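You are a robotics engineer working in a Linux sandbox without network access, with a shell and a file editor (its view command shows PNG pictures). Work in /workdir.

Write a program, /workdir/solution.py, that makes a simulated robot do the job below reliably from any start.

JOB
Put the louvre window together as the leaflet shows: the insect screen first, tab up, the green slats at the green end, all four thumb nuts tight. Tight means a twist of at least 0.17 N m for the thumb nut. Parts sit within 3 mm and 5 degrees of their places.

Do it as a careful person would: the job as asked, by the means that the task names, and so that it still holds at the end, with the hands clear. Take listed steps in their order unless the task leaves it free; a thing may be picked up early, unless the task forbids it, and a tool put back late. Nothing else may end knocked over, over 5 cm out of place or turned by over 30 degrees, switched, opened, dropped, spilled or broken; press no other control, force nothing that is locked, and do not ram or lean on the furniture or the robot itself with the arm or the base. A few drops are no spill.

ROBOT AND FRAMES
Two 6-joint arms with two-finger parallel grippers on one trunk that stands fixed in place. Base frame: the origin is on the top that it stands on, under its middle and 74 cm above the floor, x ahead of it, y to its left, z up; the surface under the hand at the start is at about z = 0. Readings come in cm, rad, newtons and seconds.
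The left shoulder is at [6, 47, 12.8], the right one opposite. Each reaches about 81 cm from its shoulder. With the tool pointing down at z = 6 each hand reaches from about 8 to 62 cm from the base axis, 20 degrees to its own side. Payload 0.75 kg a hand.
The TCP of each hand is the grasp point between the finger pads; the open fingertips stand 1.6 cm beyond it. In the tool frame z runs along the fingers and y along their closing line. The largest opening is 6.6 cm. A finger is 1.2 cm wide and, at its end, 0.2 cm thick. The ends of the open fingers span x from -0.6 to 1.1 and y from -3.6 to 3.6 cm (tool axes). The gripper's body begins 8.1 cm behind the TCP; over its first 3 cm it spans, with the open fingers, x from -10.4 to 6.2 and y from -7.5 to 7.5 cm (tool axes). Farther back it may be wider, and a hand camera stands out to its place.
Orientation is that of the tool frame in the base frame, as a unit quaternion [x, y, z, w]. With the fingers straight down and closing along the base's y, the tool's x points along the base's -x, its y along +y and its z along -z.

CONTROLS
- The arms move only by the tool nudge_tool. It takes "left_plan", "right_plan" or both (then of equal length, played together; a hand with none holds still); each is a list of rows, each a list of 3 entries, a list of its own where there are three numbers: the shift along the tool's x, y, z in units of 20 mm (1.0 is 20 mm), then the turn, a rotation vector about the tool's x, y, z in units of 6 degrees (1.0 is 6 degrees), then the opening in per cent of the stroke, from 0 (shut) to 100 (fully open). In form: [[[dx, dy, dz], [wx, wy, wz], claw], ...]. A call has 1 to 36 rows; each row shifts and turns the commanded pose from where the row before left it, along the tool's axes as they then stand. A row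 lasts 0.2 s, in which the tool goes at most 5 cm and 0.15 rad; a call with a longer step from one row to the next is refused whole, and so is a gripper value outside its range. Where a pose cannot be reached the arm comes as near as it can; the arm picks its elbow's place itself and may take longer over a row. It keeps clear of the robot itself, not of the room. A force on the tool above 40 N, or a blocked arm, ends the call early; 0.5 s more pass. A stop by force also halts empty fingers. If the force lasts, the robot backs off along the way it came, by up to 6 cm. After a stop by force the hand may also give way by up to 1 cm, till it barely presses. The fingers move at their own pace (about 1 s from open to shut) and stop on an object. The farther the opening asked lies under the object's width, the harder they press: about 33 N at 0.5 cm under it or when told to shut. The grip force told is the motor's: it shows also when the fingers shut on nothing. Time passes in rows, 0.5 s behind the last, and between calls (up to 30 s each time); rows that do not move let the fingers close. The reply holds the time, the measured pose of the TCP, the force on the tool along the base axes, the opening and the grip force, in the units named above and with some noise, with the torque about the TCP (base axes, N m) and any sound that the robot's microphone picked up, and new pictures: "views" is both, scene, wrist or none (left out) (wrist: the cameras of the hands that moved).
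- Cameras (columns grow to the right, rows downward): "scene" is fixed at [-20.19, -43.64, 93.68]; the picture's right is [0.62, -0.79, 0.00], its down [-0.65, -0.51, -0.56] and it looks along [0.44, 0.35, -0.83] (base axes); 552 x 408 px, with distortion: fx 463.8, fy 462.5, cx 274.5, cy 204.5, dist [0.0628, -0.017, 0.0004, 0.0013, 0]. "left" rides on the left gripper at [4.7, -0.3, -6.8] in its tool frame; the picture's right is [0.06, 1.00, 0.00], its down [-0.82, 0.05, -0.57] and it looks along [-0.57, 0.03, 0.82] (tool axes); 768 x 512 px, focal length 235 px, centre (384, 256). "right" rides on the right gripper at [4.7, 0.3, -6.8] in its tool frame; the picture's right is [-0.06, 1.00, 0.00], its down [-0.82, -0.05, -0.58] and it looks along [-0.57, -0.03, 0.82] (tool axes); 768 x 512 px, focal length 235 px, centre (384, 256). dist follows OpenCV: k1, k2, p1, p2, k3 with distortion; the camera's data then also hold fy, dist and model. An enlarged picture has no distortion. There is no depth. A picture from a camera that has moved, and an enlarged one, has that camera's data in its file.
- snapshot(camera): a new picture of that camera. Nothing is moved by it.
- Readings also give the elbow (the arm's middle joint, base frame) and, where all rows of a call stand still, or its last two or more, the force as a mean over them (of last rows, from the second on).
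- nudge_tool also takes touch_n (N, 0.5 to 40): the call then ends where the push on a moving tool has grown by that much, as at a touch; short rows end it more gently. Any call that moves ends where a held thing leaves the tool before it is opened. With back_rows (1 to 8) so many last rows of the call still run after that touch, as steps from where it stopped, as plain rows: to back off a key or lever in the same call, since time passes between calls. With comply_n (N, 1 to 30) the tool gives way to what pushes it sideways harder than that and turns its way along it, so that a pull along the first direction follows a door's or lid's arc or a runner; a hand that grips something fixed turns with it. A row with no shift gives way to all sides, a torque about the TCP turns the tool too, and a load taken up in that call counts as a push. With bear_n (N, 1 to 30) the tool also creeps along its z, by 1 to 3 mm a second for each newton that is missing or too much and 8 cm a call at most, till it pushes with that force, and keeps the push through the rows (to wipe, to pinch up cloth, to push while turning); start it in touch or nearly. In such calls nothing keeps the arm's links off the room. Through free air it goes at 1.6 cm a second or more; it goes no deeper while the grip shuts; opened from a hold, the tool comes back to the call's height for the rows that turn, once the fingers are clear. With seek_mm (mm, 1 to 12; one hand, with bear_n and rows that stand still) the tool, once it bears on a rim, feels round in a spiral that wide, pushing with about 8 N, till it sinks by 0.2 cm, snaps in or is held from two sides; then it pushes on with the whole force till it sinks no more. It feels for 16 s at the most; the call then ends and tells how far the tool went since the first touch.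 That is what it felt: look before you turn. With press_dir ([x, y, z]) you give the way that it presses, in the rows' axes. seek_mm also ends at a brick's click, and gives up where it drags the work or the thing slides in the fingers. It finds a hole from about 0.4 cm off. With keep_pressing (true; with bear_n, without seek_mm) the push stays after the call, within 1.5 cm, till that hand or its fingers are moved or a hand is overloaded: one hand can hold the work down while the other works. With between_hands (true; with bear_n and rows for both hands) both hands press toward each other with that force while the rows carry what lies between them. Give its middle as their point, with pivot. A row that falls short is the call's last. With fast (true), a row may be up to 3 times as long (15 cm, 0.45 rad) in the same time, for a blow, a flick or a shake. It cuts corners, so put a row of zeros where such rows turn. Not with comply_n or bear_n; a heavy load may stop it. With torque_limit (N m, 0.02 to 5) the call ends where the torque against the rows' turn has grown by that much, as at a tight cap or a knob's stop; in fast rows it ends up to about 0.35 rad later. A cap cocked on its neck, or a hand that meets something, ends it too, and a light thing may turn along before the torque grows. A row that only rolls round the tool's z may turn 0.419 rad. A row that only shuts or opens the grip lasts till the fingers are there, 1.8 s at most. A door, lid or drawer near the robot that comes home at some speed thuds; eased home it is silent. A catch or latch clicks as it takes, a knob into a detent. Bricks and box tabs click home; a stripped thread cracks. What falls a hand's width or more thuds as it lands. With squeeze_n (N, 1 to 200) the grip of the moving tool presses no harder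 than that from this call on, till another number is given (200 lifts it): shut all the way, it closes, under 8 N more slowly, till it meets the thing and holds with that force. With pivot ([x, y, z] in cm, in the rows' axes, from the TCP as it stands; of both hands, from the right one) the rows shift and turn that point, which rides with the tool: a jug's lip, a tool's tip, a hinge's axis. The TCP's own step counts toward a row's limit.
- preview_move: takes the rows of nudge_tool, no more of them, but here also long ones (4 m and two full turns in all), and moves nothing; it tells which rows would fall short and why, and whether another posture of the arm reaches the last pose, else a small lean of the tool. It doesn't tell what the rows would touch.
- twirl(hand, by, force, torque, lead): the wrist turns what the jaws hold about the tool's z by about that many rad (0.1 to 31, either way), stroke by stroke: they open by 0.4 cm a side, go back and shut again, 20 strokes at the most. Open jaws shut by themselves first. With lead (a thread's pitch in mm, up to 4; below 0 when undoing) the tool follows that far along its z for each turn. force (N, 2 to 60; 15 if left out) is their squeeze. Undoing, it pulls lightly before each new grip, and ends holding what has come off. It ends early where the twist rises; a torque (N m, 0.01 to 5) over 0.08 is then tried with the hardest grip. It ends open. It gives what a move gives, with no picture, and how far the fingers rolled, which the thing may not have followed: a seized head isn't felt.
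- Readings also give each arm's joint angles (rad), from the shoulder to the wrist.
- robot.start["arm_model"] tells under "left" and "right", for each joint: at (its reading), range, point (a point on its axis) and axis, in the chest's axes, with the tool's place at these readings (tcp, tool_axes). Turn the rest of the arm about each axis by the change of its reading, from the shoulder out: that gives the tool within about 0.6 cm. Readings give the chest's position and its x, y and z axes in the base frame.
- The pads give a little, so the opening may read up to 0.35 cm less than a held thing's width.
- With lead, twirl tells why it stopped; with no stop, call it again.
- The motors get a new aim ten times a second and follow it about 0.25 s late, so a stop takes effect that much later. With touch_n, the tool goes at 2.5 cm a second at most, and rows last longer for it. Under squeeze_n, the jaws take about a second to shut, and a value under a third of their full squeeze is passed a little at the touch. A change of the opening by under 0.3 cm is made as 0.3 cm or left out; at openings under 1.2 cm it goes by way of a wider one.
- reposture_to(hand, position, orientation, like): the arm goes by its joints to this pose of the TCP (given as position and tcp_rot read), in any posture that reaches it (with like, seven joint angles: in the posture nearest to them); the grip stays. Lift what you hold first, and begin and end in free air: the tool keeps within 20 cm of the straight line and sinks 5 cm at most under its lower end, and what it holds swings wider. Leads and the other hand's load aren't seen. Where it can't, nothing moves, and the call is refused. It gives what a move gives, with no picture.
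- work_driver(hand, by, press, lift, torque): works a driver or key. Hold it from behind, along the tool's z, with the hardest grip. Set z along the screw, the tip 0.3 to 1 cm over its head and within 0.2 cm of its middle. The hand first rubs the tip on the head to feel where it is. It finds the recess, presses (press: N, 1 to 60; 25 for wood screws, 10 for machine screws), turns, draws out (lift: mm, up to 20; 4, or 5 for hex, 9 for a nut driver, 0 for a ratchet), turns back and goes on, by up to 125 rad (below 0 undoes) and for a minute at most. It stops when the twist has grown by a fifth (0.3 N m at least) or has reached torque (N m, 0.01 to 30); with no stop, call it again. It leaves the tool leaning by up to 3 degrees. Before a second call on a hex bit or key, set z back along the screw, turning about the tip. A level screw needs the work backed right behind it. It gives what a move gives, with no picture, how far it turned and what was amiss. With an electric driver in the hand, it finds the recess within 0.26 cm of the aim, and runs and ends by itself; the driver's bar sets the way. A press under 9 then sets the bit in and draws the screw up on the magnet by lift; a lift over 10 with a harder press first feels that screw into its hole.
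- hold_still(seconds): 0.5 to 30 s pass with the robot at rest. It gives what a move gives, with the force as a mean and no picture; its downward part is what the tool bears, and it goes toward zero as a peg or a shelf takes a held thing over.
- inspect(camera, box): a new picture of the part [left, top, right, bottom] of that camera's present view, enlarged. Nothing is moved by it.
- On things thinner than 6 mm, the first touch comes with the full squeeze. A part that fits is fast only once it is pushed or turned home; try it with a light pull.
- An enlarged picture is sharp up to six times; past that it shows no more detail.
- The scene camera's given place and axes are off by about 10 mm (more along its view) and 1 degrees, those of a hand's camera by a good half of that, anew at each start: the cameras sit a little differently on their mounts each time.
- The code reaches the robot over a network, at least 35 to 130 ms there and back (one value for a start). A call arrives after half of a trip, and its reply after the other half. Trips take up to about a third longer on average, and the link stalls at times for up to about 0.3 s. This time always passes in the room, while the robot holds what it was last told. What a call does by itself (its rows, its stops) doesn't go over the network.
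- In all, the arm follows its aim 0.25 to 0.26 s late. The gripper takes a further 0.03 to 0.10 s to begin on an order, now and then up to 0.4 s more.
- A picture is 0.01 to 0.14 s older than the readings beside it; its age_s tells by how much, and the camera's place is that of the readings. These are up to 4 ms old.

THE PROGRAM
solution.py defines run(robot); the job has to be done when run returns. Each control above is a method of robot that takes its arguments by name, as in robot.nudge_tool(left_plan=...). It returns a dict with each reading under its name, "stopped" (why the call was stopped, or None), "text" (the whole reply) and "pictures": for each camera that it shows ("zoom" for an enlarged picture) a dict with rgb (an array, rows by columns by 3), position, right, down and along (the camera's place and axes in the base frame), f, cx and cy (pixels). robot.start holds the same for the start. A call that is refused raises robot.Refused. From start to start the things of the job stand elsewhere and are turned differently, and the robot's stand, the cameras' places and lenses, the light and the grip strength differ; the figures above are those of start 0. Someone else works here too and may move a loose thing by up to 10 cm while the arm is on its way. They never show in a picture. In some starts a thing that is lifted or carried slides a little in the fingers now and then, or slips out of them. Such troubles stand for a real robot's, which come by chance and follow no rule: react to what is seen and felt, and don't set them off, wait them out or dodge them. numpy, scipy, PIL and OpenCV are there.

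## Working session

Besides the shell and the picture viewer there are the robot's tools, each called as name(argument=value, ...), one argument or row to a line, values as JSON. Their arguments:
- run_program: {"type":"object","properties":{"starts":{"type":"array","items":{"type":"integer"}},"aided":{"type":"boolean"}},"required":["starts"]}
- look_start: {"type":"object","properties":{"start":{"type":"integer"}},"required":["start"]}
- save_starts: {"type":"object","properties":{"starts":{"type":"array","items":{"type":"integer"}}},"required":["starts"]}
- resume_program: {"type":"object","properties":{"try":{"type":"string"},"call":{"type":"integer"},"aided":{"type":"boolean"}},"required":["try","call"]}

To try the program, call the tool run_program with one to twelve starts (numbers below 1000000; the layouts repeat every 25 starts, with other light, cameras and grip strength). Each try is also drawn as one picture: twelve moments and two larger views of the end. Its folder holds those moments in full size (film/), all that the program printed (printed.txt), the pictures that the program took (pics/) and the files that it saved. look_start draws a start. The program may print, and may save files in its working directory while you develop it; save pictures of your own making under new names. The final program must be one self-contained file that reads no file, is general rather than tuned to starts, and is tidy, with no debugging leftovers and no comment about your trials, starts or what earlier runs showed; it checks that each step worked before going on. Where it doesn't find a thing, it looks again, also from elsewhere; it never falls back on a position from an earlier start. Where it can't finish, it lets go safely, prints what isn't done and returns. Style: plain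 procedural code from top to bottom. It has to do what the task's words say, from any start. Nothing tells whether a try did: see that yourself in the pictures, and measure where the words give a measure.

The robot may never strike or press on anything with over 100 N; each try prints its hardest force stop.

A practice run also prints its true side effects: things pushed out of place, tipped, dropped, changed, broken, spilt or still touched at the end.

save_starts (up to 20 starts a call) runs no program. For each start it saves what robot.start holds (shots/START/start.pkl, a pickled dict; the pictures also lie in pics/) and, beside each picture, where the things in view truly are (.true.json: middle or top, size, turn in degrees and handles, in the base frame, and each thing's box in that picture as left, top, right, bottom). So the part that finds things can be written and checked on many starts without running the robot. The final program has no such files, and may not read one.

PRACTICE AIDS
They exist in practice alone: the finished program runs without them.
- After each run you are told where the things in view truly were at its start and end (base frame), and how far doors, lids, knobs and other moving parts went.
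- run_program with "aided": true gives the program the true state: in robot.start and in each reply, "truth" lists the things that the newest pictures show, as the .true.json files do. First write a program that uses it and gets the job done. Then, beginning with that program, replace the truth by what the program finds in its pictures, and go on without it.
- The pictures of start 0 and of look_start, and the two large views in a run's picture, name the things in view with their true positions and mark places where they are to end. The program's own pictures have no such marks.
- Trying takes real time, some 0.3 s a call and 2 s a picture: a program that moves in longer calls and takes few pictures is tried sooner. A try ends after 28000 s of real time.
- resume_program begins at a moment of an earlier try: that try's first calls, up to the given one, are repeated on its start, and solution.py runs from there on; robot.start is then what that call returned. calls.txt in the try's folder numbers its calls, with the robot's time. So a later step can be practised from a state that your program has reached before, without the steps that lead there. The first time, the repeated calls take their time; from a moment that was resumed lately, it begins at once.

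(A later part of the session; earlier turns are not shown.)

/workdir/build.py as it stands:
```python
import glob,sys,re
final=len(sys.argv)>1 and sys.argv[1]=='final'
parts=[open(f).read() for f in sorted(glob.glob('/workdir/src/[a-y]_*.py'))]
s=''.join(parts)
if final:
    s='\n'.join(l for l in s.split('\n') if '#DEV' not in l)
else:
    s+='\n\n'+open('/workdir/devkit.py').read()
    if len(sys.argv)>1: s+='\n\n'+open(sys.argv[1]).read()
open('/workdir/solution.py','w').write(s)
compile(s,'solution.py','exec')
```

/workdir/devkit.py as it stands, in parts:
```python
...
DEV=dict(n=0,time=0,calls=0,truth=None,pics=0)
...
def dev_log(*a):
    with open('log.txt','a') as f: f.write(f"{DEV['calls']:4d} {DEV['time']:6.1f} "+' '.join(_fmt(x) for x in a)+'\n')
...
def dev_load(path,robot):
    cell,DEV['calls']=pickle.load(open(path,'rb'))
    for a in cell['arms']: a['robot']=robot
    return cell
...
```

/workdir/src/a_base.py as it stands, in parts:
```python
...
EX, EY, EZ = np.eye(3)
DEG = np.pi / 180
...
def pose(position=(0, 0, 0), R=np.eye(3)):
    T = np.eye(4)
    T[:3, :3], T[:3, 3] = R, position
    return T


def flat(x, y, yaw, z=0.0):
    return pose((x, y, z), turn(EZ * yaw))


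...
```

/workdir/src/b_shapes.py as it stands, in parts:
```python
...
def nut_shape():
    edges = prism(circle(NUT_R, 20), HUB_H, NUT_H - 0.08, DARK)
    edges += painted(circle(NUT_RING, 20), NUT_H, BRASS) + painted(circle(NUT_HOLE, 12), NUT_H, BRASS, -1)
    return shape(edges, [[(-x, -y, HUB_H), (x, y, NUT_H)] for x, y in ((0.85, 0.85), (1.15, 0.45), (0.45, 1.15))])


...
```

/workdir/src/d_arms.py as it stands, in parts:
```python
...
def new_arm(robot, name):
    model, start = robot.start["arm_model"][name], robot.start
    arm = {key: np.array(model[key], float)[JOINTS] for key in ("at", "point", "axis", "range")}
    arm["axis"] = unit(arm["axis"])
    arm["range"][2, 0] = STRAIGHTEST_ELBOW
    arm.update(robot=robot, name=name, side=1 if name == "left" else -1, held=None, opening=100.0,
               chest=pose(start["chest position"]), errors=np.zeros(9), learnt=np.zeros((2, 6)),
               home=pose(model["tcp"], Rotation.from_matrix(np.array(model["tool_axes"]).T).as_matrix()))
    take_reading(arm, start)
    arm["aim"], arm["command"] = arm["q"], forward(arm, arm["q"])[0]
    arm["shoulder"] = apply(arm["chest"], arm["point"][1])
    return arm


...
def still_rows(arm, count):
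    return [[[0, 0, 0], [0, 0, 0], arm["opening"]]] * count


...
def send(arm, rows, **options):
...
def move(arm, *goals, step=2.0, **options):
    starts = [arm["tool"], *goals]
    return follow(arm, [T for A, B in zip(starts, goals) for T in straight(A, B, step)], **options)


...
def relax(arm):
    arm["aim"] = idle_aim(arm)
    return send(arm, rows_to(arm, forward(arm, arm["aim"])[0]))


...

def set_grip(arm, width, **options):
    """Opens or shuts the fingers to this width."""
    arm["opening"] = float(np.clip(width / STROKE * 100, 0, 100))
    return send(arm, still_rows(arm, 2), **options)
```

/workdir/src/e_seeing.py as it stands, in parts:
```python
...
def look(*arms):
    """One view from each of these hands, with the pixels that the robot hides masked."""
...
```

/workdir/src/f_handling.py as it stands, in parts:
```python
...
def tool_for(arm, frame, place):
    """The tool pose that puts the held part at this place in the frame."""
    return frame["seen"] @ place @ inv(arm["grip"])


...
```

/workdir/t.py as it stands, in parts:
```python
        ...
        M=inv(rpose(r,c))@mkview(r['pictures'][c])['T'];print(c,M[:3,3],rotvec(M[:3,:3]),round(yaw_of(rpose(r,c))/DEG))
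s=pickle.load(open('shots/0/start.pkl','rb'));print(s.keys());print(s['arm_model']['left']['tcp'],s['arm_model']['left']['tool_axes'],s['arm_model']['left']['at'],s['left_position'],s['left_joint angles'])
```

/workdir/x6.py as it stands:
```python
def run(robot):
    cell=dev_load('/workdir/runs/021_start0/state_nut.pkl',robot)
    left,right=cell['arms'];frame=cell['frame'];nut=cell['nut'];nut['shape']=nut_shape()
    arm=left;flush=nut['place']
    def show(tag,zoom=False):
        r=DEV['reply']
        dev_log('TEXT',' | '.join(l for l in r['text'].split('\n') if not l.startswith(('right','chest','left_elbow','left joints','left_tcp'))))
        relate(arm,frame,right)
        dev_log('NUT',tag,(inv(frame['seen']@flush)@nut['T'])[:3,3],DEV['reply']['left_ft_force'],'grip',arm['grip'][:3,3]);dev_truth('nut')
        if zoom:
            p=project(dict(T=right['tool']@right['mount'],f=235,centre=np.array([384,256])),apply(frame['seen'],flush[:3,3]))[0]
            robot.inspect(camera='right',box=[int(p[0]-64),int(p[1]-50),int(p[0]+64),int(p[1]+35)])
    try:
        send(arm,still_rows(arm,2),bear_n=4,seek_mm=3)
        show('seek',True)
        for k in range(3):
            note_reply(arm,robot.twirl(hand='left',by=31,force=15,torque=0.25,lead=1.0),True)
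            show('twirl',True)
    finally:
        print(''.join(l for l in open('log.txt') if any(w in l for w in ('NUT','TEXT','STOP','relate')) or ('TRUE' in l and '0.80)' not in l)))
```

resume_program(
  try="021_start0",
  call=299,
  aided=true,
)

```text
start 0: the program ran to its end; ended at 690 s after 12 calls; force stops 0; side effects: none; picture: runs/022_start0/film.png
truly, at the start (base frame, cm): louvre frame middle [33.8, -4.6, 4.4], turned -90.0 degrees; insect screen middle [32.8, -26.6, 1.0], turned -87.0 degrees; white slat middle [19.1, 20.6, 3.3], turned -93.0 degrees; white slat middle [27.5, 20.2, 3.3], turned -93.0 degrees; white slat middle [31.7, 20.0, 3.3], turned -93.0 degrees; white slat middle [40.1, 19.6, 3.3], turned -93.0 degrees; green slat middle [23.3, 20.4, 3.3], turned -93.0 degrees; green slat middle [35.9, 19.8, 3.3], turned -93.0 degrees; cover strip middle [33.5, -40.0, 1.6], turned -96.0 degrees; cover strip middle [32.9, -46.2, 1.6], turned -96.0 degrees; thumb nut middle [11.8, 23.3, 0.8], turned -134.0 degrees; thumb nut middle [38.9, 38.7, 0.8], turned -74.0 degrees; thumb nut middle [33.8, 36.3, 0.8], turned -80.0 degrees; thumb nut middle [50.6, 24.6, 0.8], turned -155.0 degrees; slat board middle [29.6, 20.1, 0.9], turned -93.0 degrees; leaflet middle [62.9, -14.0, 13.3], turned -93.0 degrees
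truly, at the end (base frame, cm): louvre frame middle [24.4, -9.3, 4.4], turned -176.0 degrees; insect screen middle [24.6, -9.4, 1.5], turned -176.0 degrees; white slat middle [23.8, 0.5, 4.8], turned 4.0 degrees; white slat middle [24.3, -7.3, 4.8], turned 4.0 degrees; white slat middle [24.0, -3.4, 4.8], turned 4.0 degrees; white slat middle [24.6, -11.2, 4.8], turned 4.0 degrees; green slat middle [24.9, -15.1, 4.8], turned 4.0 degrees; green slat middle [25.0, -19.0, 4.8], turned 4.0 degrees; cover strip middle [33.8, -8.7, 7.6], turned 4.0 degrees; cover strip middle [14.9, -10.1, 7.6], turned 4.0 degrees; thumb nut middle [11.8, 23.3, 0.8], turned -134.0 degrees; thumb nut middle [37.7, 1.0, 0.8], turned 121.0 degrees; thumb nut middle [33.8, 36.3, 0.8], turned -80.0 degrees; thumb nut middle [50.6, 24.6, 0.8], turned -155.0 degrees; slat board middle [29.5, 20.2, 0.9], turned -93.0 degrees; leaflet middle [62.9, -14.0, 13.3], turned -93.0 degrees
, -0.03] | left_width: 2.34 | left_gripper_force: 33.3 | left_joint angles: [1.031, 0.641, 0.0, 1.018, 0.016, 1.393, -0.49] | the left tool went since the first touch: [0.99, 0.13, -0.25]
 298  642.1 relate ((0.74 382) (0.84 71)) part in frame [-9.85 10.66 8.39] [0.35 0.17 -0.16] grip [-0.04 0.02 2.35] frame [23.83 -9.25 -0.06] [-0.40 0.08 -85.15]
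 298  642.1 NUT seek [0.15 1.16 -0.41] (0.30 0.00 8.20) grip [-0.04 0.02 2.35]
 298  642.1    TRUE thumb nut (34.20 1.40 9.10) -160.00 1 (8.30 10.00)
 298  642.1 STOP left the grip shut on nothing
 299  682.2 TEXT time: 682.2 | left_position: [33.25, -0.01, 10.45] | left_ft_force: [1.3, 0.1, -0.5] | left_mean force: [0.11, -0.36, 0.12] | left_torque: [0.02, 0.01, 0.01] | left_width: 0.0 | left_gripper_force: 21.1 | left_joint angles: [1.044, 0.646, 0.0, 1.018, 0.003, 1.395, -2.021] | fingers rolled: 2.478 | strokes: 3 | stopped: the grip shut on nothing
 300  683.0 relate ((0.71 328) (0.19 22)) part in frame [-9.59 10.61 7.75] [3.14 1.69 -88.81] grip [0.25 0.06 2.57] frame [23.76 -9.13 0.02] [-0.47 -0.11 -84.90]
 300  683.0 NUT twirl [0.41 1.11 -1.05] (0.60 0.50 -0.10) grip [0.25 0.06 2.57]
 300  683.0 STOP left the jaws are shut, and hold nothing
 301  685.4 TEXT time: 685.4 | left_position: [33.25, -0.01, 10.44] | left_ft_force: [0.3, -0.1, -0.3] | left_mean force: [0.25, -0.41, 0.24] | left_torque: [0.02, -0.02, 0.05] | left_width: 0.0 | left_gripper_force: 20.9 | left_joint angles: [1.044, 0.646, 0.0, 1.018, 0.003, 1.395, -2.021] | fingers rolled: 0.0 | strokes: 0 | stopped: the jaws are shut, and hold nothing
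 302  686.2 relate ((0.71 328) (0.18 23)) part in frame [-9.55 10.61 7.72] [3.37 1.77 -88.82] grip [0.24 0.09 2.60] frame [23.75 -9.12 0.02] [-0.48 -0.08 -84.90]
 302  686.2 NUT twirl [0.45 1.11 -1.08] (0.40 -0.40 -0.50) grip [0.24 0.09 2.60]
 302  686.2 STOP left the jaws are shut, and hold nothing
 303  688.6 TEXT time: 688.6 | left_position: [33.25, -0.01, 10.44] | left_ft_force: [1.2, -0.6, 0.0] | left_mean force: [0.14, -0.18, 0.1] | left_torque: [0.07, 0.0, 0.04] | left_width: 0.0 | left_gripper_force: 21.3 | left_joint angles: [1.044, 0.646, 0.0, 1.018, 0.003, 1.395, -2.021] | fingers rolled: 0.0 | strokes: 0 | stopped: the jaws are shut, and hold nothing
 304  689.4 relate ((0.71 328) (0.20 22)) part in frame [-9.56 10.61 7.73] [3.48 1.93 -88.84] grip [0.24 0.07 2.59] frame [23.75 -9.14 0.03] [-0.58 -0.16 -84.89]
 304  689.4 NUT twirl [0.44 1.11 -1.07] (-0.50 -0.60 -0.20) grip [0.24 0.07 2.59]
```

```bash
cd /workdir && head -1 runs/022_start0/log.txt | cut -c1-500; python3 - <<'EOF'
s=open('x6.py').read()
s=s.replace("""        send(arm,still_rows(arm,2),bear_n=4,seek_mm=3)
        show('seek',True)
""","""        move(arm,tool_for(arm,frame,flush@pose(EZ*-.45)),step=0.3,free=False)
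        show('down',True)
""")
s=s.replace("'left_elbow',","'left_elbow','left_joint','left_mean',")
open('x6.py','w').write(s)
EOF
python3 build.py x6.py
```

```text
 297  641.2 TEXT time: 641.2 | left_position: [33.67, 0.12, 10.81] | left_ft_force: [-0.1, 0.4, 6.3] | left_mean force: [-0.68, 0.96, 5.26] | left_torque: [0.12, 0.16, -0.03] | left_width: 2.34 | left_gripper_force: 33.3 | left_joint angles: [1.031, 0.641, 0.0, 1.018, 0.016, 1.393, -0.49] | the left tool went since the first touch: [0.99, 0.13, -0.25]
```

resume_program(
  try="021_start0",
  call=299,
  aided=true,
)

```text
start 0: the program ran to its end; ended at 693 s after 12 calls; force stops 0; side effects: none; picture: runs/023_start0/film.png
truly, at the start (base frame, cm): louvre frame middle [33.8, -4.6, 4.4], turned -90.0 degrees; insect screen middle [32.8, -26.6, 1.0], turned -87.0 degrees; white slat middle [19.1, 20.6, 3.3], turned -93.0 degrees; white slat middle [27.5, 20.2, 3.3], turned -93.0 degrees; white slat middle [31.7, 20.0, 3.3], turned -93.0 degrees; white slat middle [40.1, 19.6, 3.3], turned -93.0 degrees; green slat middle [23.3, 20.4, 3.3], turned -93.0 degrees; green slat middle [35.9, 19.8, 3.3], turned -93.0 degrees; cover strip middle [33.5, -40.0, 1.6], turned -96.0 degrees; cover strip middle [32.9, -46.2, 1.6], turned -96.0 degrees; thumb nut middle [11.8, 23.3, 0.8], turned -134.0 degrees; thumb nut middle [38.9, 38.7, 0.8], turned -74.0 degrees; thumb nut middle [33.8, 36.3, 0.8], turned -80.0 degrees; thumb nut middle [50.6, 24.6, 0.8], turned -155.0 degrees; slat board middle [29.6, 20.1, 0.9], turned -93.0 degrees; leaflet middle [62.9, -14.0, 13.3], turned -93.0 degrees
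truly, at the end (base frame, cm): louvre frame middle [24.4, -9.3, 4.4], turned -176.0 degrees; insect screen middle [24.6, -9.4, 1.5], turned -176.0 degrees; white slat middle [23.8, 0.5, 4.8], turned 4.0 degrees; white slat middle [24.3, -7.3, 4.8], turned 4.0 degrees; white slat middle [24.0, -3.4, 4.8], turned 4.0 degrees; white slat middle [24.6, -11.2, 4.8], turned 4.0 degrees; green slat middle [24.9, -15.1, 4.8], turned 4.0 degrees; green slat middle [25.1, -19.0, 4.8], turned 4.0 degrees; cover strip middle [33.8, -8.6, 7.6], turned 4.0 degrees; cover strip middle [14.9, -10.1, 7.6], turned 4.0 degrees; thumb nut middle [11.8, 23.3, 0.8], turned -134.0 degrees; thumb nut middle [33.2, 1.3, 9.4], turned 80.0 degrees; thumb nut middle [33.8, 36.3, 0.8], turned -80.0 degrees; thumb nut middle [50.6, 24.6, 0.8], turned -155.0 degrees; slat board middle [29.5, 20.2, 0.9], turned -93.0 degrees; leaflet middle [62.9, -14.0, 13.3], turned -93.0 degrees
 297  630.1 TEXT time: 630.1 | left_position: [32.59, 0.14, 11.03] | left_ft_force: [0.8, -0.5, 8.5] | left_torque: [0.22, 0.1, 0.03] | left_width: 2.34 | left_gripper_force: 32.6
 298  630.9 relate ((0.76 393) (0.85 71)) part in frame [-9.92 9.61 8.64] [0.17 0.91 -0.14] grip [-0.12 0.02 2.34] frame [23.81 -9.23 -0.07] [-0.35 0.22 -85.09]
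 298  630.9 NUT down [0.08 0.11 -0.16] (1.10 0.00 10.70) grip [-0.12 0.02 2.34]
 298  630.9    TRUE thumb nut (33.20 1.30 9.40) -160.00 0 (8.60 10.20)
 298  630.9 STOP left the grip shut on nothing
 299  685.2 TEXT time: 685.2 | left_position: [32.74, 0.03, 12.11] | left_ft_force: [-0.4, 1.5, -1.5] | left_torque: [-0.01, -0.02, -0.02] | left_width: 0.0 | left_gripper_force: 26.1 | fingers rolled: 2.094 | strokes: 2 | stopped: the grip shut on nothing
 300  686.0 relate ((0.73 412) (0.37 22)) part in frame [-9.88 9.77 9.74] [0.46 1.43 -6.97] grip [-0.06 0.01 2.32] frame [23.78 -9.20 -0.09] [-0.23 0.28 -85.22]
 300  686.0 NUT twirl [0.12 0.27 0.94] (-1.50 1.30 -0.80) grip [-0.06 0.01 2.32]
 300  686.0    TRUE thumb nut (33.20 1.30 9.40) 80.00 0 (8.60 10.20)
 300  686.0 STOP left the jaws are shut, and hold nothing
 301  688.5 TEXT time: 688.5 | left_position: [32.75, 0.02, 12.13] | left_ft_force: [-0.7, 0.9, 0.5] | left_torque: [0.03, -0.04, 0.0] | left_width: 0.0 | left_gripper_force: 26.3 | fingers rolled: 0.0 | strokes: 0 | stopped: the jaws are shut, and hold nothing
 302  689.3 relate ((0.74 412) (0.35 22)) part in frame [-9.92 9.76 9.77] [0.38 1.91 -6.94] grip [-0.01 -0.02 2.30] frame [23.77 -9.21 -0.07] [-0.30 0.20 -85.26]
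 302  689.3 NUT twirl [0.08 0.26 0.97] (-0.40 0.60 -0.70) grip [-0.01 -0.02 2.30]
 302  689.3    TRUE thumb nut (33.20 1.30 9.40) 80.00 0 (8.60 10.20)
 302  689.3 STOP left the jaws are shut, and hold nothing
 303  691.8 TEXT time: 691.8 | left_position: [32.76, 0.01, 12.14] | left_ft_force: [-0.6, -0.1, 0.4] | left_torque: [-0.02, -0.03, 0.0] | left_width: 0.0 | left_gripper_force: 25.8 | fingers rolled: 0.0 | strokes: 0 | stopped: the jaws are shut, and hold nothing
 304  692.6 relate ((0.74 413) (0.35 21)) part in frame [-9.95 9.75 9.80] [0.39 2.47 -6.95] grip [0.02 -0.04 2.28] frame [23.77 -9.22 -0.07] [-0.32 0.22 -85.26]
 304  692.6 NUT twirl [0.05 0.25 1.00] (-0.30 0.40 -0.60) grip [0.02 -0.04 2.28]
 304  692.6    TRUE thumb nut (33.20 1.30 9.40) 80.00 0 (8.60 10.20)
```

```bash
cd /workdir && python3 - <<'EOF'
import pickle,numpy as np
s=pickle.load(open('shots/0/start.pkl','rb'))
for h in ('left','right'):
    m=s['arm_model'][h];print(np.round(m['axis'][6],3),np.round(m['tool_axes'][2],3),np.round(m['point'][6],2),m['tcp'])
s=open('src/d_arms.py').read()
s=s.replace('''def set_grip(''','''def roll(arm, to, step=0.4, **options):
    """Turns the last joint alone to this angle."""
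    angle = to - arm["aim"][5]
    count = max(1, int(np.ceil(abs(angle) / step)))
    arm["aim"] = arm["aim"] + angle * np.eye(6)[5]
    about = angle * np.sign(arm["axis"][5] @ arm["home"][:3, 2])
    arm["command"] = arm["command"] @ flat(0, 0, about)
    return send(arm, [[[0, 0, 0], [0, 0, about / count / DEG / 6], arm["opening"]]] * count, **options)


def set_grip(''')
open('src/d_arms.py','w').write(s)
EOF
cat > x6.py <<'EOF'
def run(robot):
    cell=dev_load('/workdir/runs/021_start0/state_nut.pkl',robot)
    left,right=cell['arms'];frame=cell['frame'];nut=cell['nut'];nut['shape']=nut_shape()
    arm=left;flush=nut['place']
    def show(tag):
        r=DEV['reply']
        look(right)
        dev_log('NUT',tag,arm['tool'][:3,3],'q7',arm['q'][5],'aim',arm['aim'][5],'w',arm['width'],r['left_ft_force'],r['left_torque'],r.get('sound',''),[(t['centre'],t['yaw'],t['tilt']) for t in DEV['truth'] if 'nut' in t['name'] and t['centre'][2]>3 and t['centre'][2]<12])
    try:
        sense=np.sign(arm["axis"][5] @ arm["home"][:3, 2])
        move(arm,tool_for(arm,frame,flush@pose(EZ*-.4)),step=0.3,free=False)
        show('down')
        for k in range(12):
            r=roll(arm,2.3*sense,torque_limit=0.2)
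            show('turned')
            if r['stopped']: dev_log('TEXT',r['text'].replace('\n',' | '));break
            relax(arm)
            set_grip(arm,3.4)
            roll(arm,-2.3*sense)
            set_grip(arm,0)
    finally:
        print(''.join(l for l in open('log.txt') if any(w in l for w in ('NUT','TEXT','STOP'))))
EOF
python3 build.py x6.py
```

```text
[ 0.008 -0.007  1.   ] [-0.007  0.007 -1.   ] [35.43 22.34 20.83] [35.36, 22.41, 11.33]
[-0.009 -0.011 -1.   ] [-0.008 -0.011 -1.   ] [34.37 -8.9  20.63] [34.29, -9.01, 11.13]
```

resume_program(
  try="021_start0",
  call=299,
  aided=true,
)

```text
start 0: the program ran to its end; ended at 714 s after 52 calls; force stops 0; side effects: louvre nut1 is still touched; picture: runs/024_start0/film.png
truly, at the start (base frame, cm): louvre frame middle [33.8, -4.6, 4.4], turned -90.0 degrees; insect screen middle [32.8, -26.6, 1.0], turned -87.0 degrees; white slat middle [19.1, 20.6, 3.3], turned -93.0 degrees; white slat middle [27.5, 20.2, 3.3], turned -93.0 degrees; white slat middle [31.7, 20.0, 3.3], turned -93.0 degrees; white slat middle [40.1, 19.6, 3.3], turned -93.0 degrees; green slat middle [23.3, 20.4, 3.3], turned -93.0 degrees; green slat middle [35.9, 19.8, 3.3], turned -93.0 degrees; cover strip middle [33.5, -40.0, 1.6], turned -96.0 degrees; cover strip middle [32.9, -46.2, 1.6], turned -96.0 degrees; thumb nut middle [11.8, 23.3, 0.8], turned -134.0 degrees; thumb nut middle [38.9, 38.7, 0.8], turned -74.0 degrees; thumb nut middle [33.8, 36.3, 0.8], turned -80.0 degrees; thumb nut middle [50.6, 24.6, 0.8], turned -155.0 degrees; slat board middle [29.6, 20.1, 0.9], turned -93.0 degrees; leaflet middle [62.9, -14.0, 13.3], turned -93.0 degrees
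truly, at the end (base frame, cm): louvre frame middle [24.2, -9.1, 4.4], turned -175.0 degrees; insect screen middle [24.3, -9.2, 1.5], turned -175.0 degrees; white slat middle [23.3, 0.6, 4.8], turned 5.0 degrees; white slat middle [24.0, -7.2, 4.8], turned 5.0 degrees; white slat middle [23.7, -3.3, 4.8], turned 5.0 degrees; white slat middle [24.4, -11.0, 4.8], turned 5.0 degrees; green slat middle [24.8, -14.9, 4.8], turned 5.0 degrees; green slat middle [25.0, -18.8, 4.8], turned 5.0 degrees; cover strip middle [33.6, -8.2, 7.6], turned 5.0 degrees; cover strip middle [14.7, -10.1, 7.6], turned 5.0 degrees; thumb nut middle [11.8, 23.3, 0.8], turned -134.0 degrees; thumb nut middle [32.7, 1.7, 8.8], turned 171.0 degrees; thumb nut middle [33.8, 36.3, 0.8], turned -80.0 degrees; thumb nut middle [50.6, 24.6, 0.8], turned -155.0 degrees; slat board middle [29.5, 20.2, 0.9], turned -93.0 degrees; leaflet middle [62.9, -14.0, 13.3], turned -93.0 degrees
 298  630.9 NUT down [32.58 1.62 10.84] q7 -0.47 aim -0.47 w 2.30 (0.60 -0.30 10.40) (0.22 0.14 0.03)  (((33.20 1.30 9.40) -160.00 0))
 300  633.4 NUT turned [32.57 1.64 10.80] q7 -2.29 aim -2.30 w 2.30 (0.80 -0.30 9.20) (0.42 0.12 0.03)  (((33.20 1.30 9.40) 96.00 0))
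 306  643.5 NUT turned [32.50 1.69 10.79] q7 -2.29 aim -2.30 w 2.38 (0.70 -1.20 0.20) (0.20 0.13 0.05)  (((33.10 1.40 9.30) -167.00 0))
 312  653.6 NUT turned [32.49 1.73 10.76] q7 -2.30 aim -2.30 w 2.38 (-1.70 2.00 -0.30) (0.02 -0.18 0.00)  (((33.10 1.40 9.20) -69.00 0))
 318  663.8 NUT turned [32.47 1.75 10.68] q7 -2.29 aim -2.30 w 2.34 (1.20 -1.80 0.00) (0.10 0.09 0.04)  (((33.10 1.40 9.20) 29.00 0))
 324  673.9 NUT turned [32.35 1.81 10.56] q7 -2.30 aim -2.30 w 2.30 (-0.60 0.20 -2.10) (-0.10 -0.14 0.03)  (((33.00 1.50 9.10) 126.00 0))
 330  684.0 NUT turned [32.25 1.87 10.47] q7 -2.29 aim -2.30 w 2.38 (1.60 -4.50 -0.20) (0.16 0.10 0.04)  (((32.90 1.60 9.00) -138.00 0))
 336  694.1 NUT turned [32.28 1.89 10.51] q7 -2.29 aim -2.30 w 2.38 (1.30 -3.40 0.30) (0.23 -0.07 0.00)  (((32.80 1.60 8.90) -40.00 0))
 342  704.2 NUT turned [32.25 1.94 10.51] q7 -2.29 aim -2.30 w 2.30 (-1.10 1.40 -0.70) (-0.05 -0.16 0.02)  (((32.80 1.70 8.90) 62.00 0))
 346  710.4 STOP left stopped in row 12 (left hand): the torque grew by the amount asked; the commanded pose is now the measured one
 348  714.4 NUT turned [32.20 1.96 10.61] q7 -1.94 aim -1.95 w 2.34 (0.60 -0.10 -0.60) (0.01 0.07 -0.45)  (((32.70 1.70 8.80) 171.00 0))
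 348  714.4 TEXT time: 713.6 | left_position: [32.2, 0.47, 10.78] | left_tcp_rot: [0.997, 0.069, 0.011, 0.021] | left_ft_force: [0.6, -0.1, -0.6] | left_torque: [0.01, 0.07, -0.45] | left_width: 2.34 | left_gripper_force: 32.7 | left_joint angles: [1.059, 0.634, 0.0, 1.028, -0.003, 1.431, -1.944] | left_elbow: [17.0, 27.29, 33.4] | right_position: [29.71, -10.59, 18.24] | right_tcp_rot: [-0.575, 0.744, 0.207, 0.27] | right_ft_force: [-0.2, 0.3, 1.0] | right_torque: [0.02, 0.03, 0.0] | right_width: 6.59 | right_gripper_force: 0.1 | right_joint angles: [0.867, -0.093, 0.0, 1.99, 0.469, 0.654, -0.738] | right_elbow: [8.01, -44.61, 43.2] | left joints allow a turn about the tool's z of: [1.047, -4.887] | chest position: [-0.01, 0.0, 12.79] | chest axes: [[1.0, 0.0, 0.0], [0.0, 1.0, 0.0], [0.0, 0.0, 1.0]] | stopped in row 12 (left hand): the torque grew by the amount asked; the commanded pose is now the measured one
```

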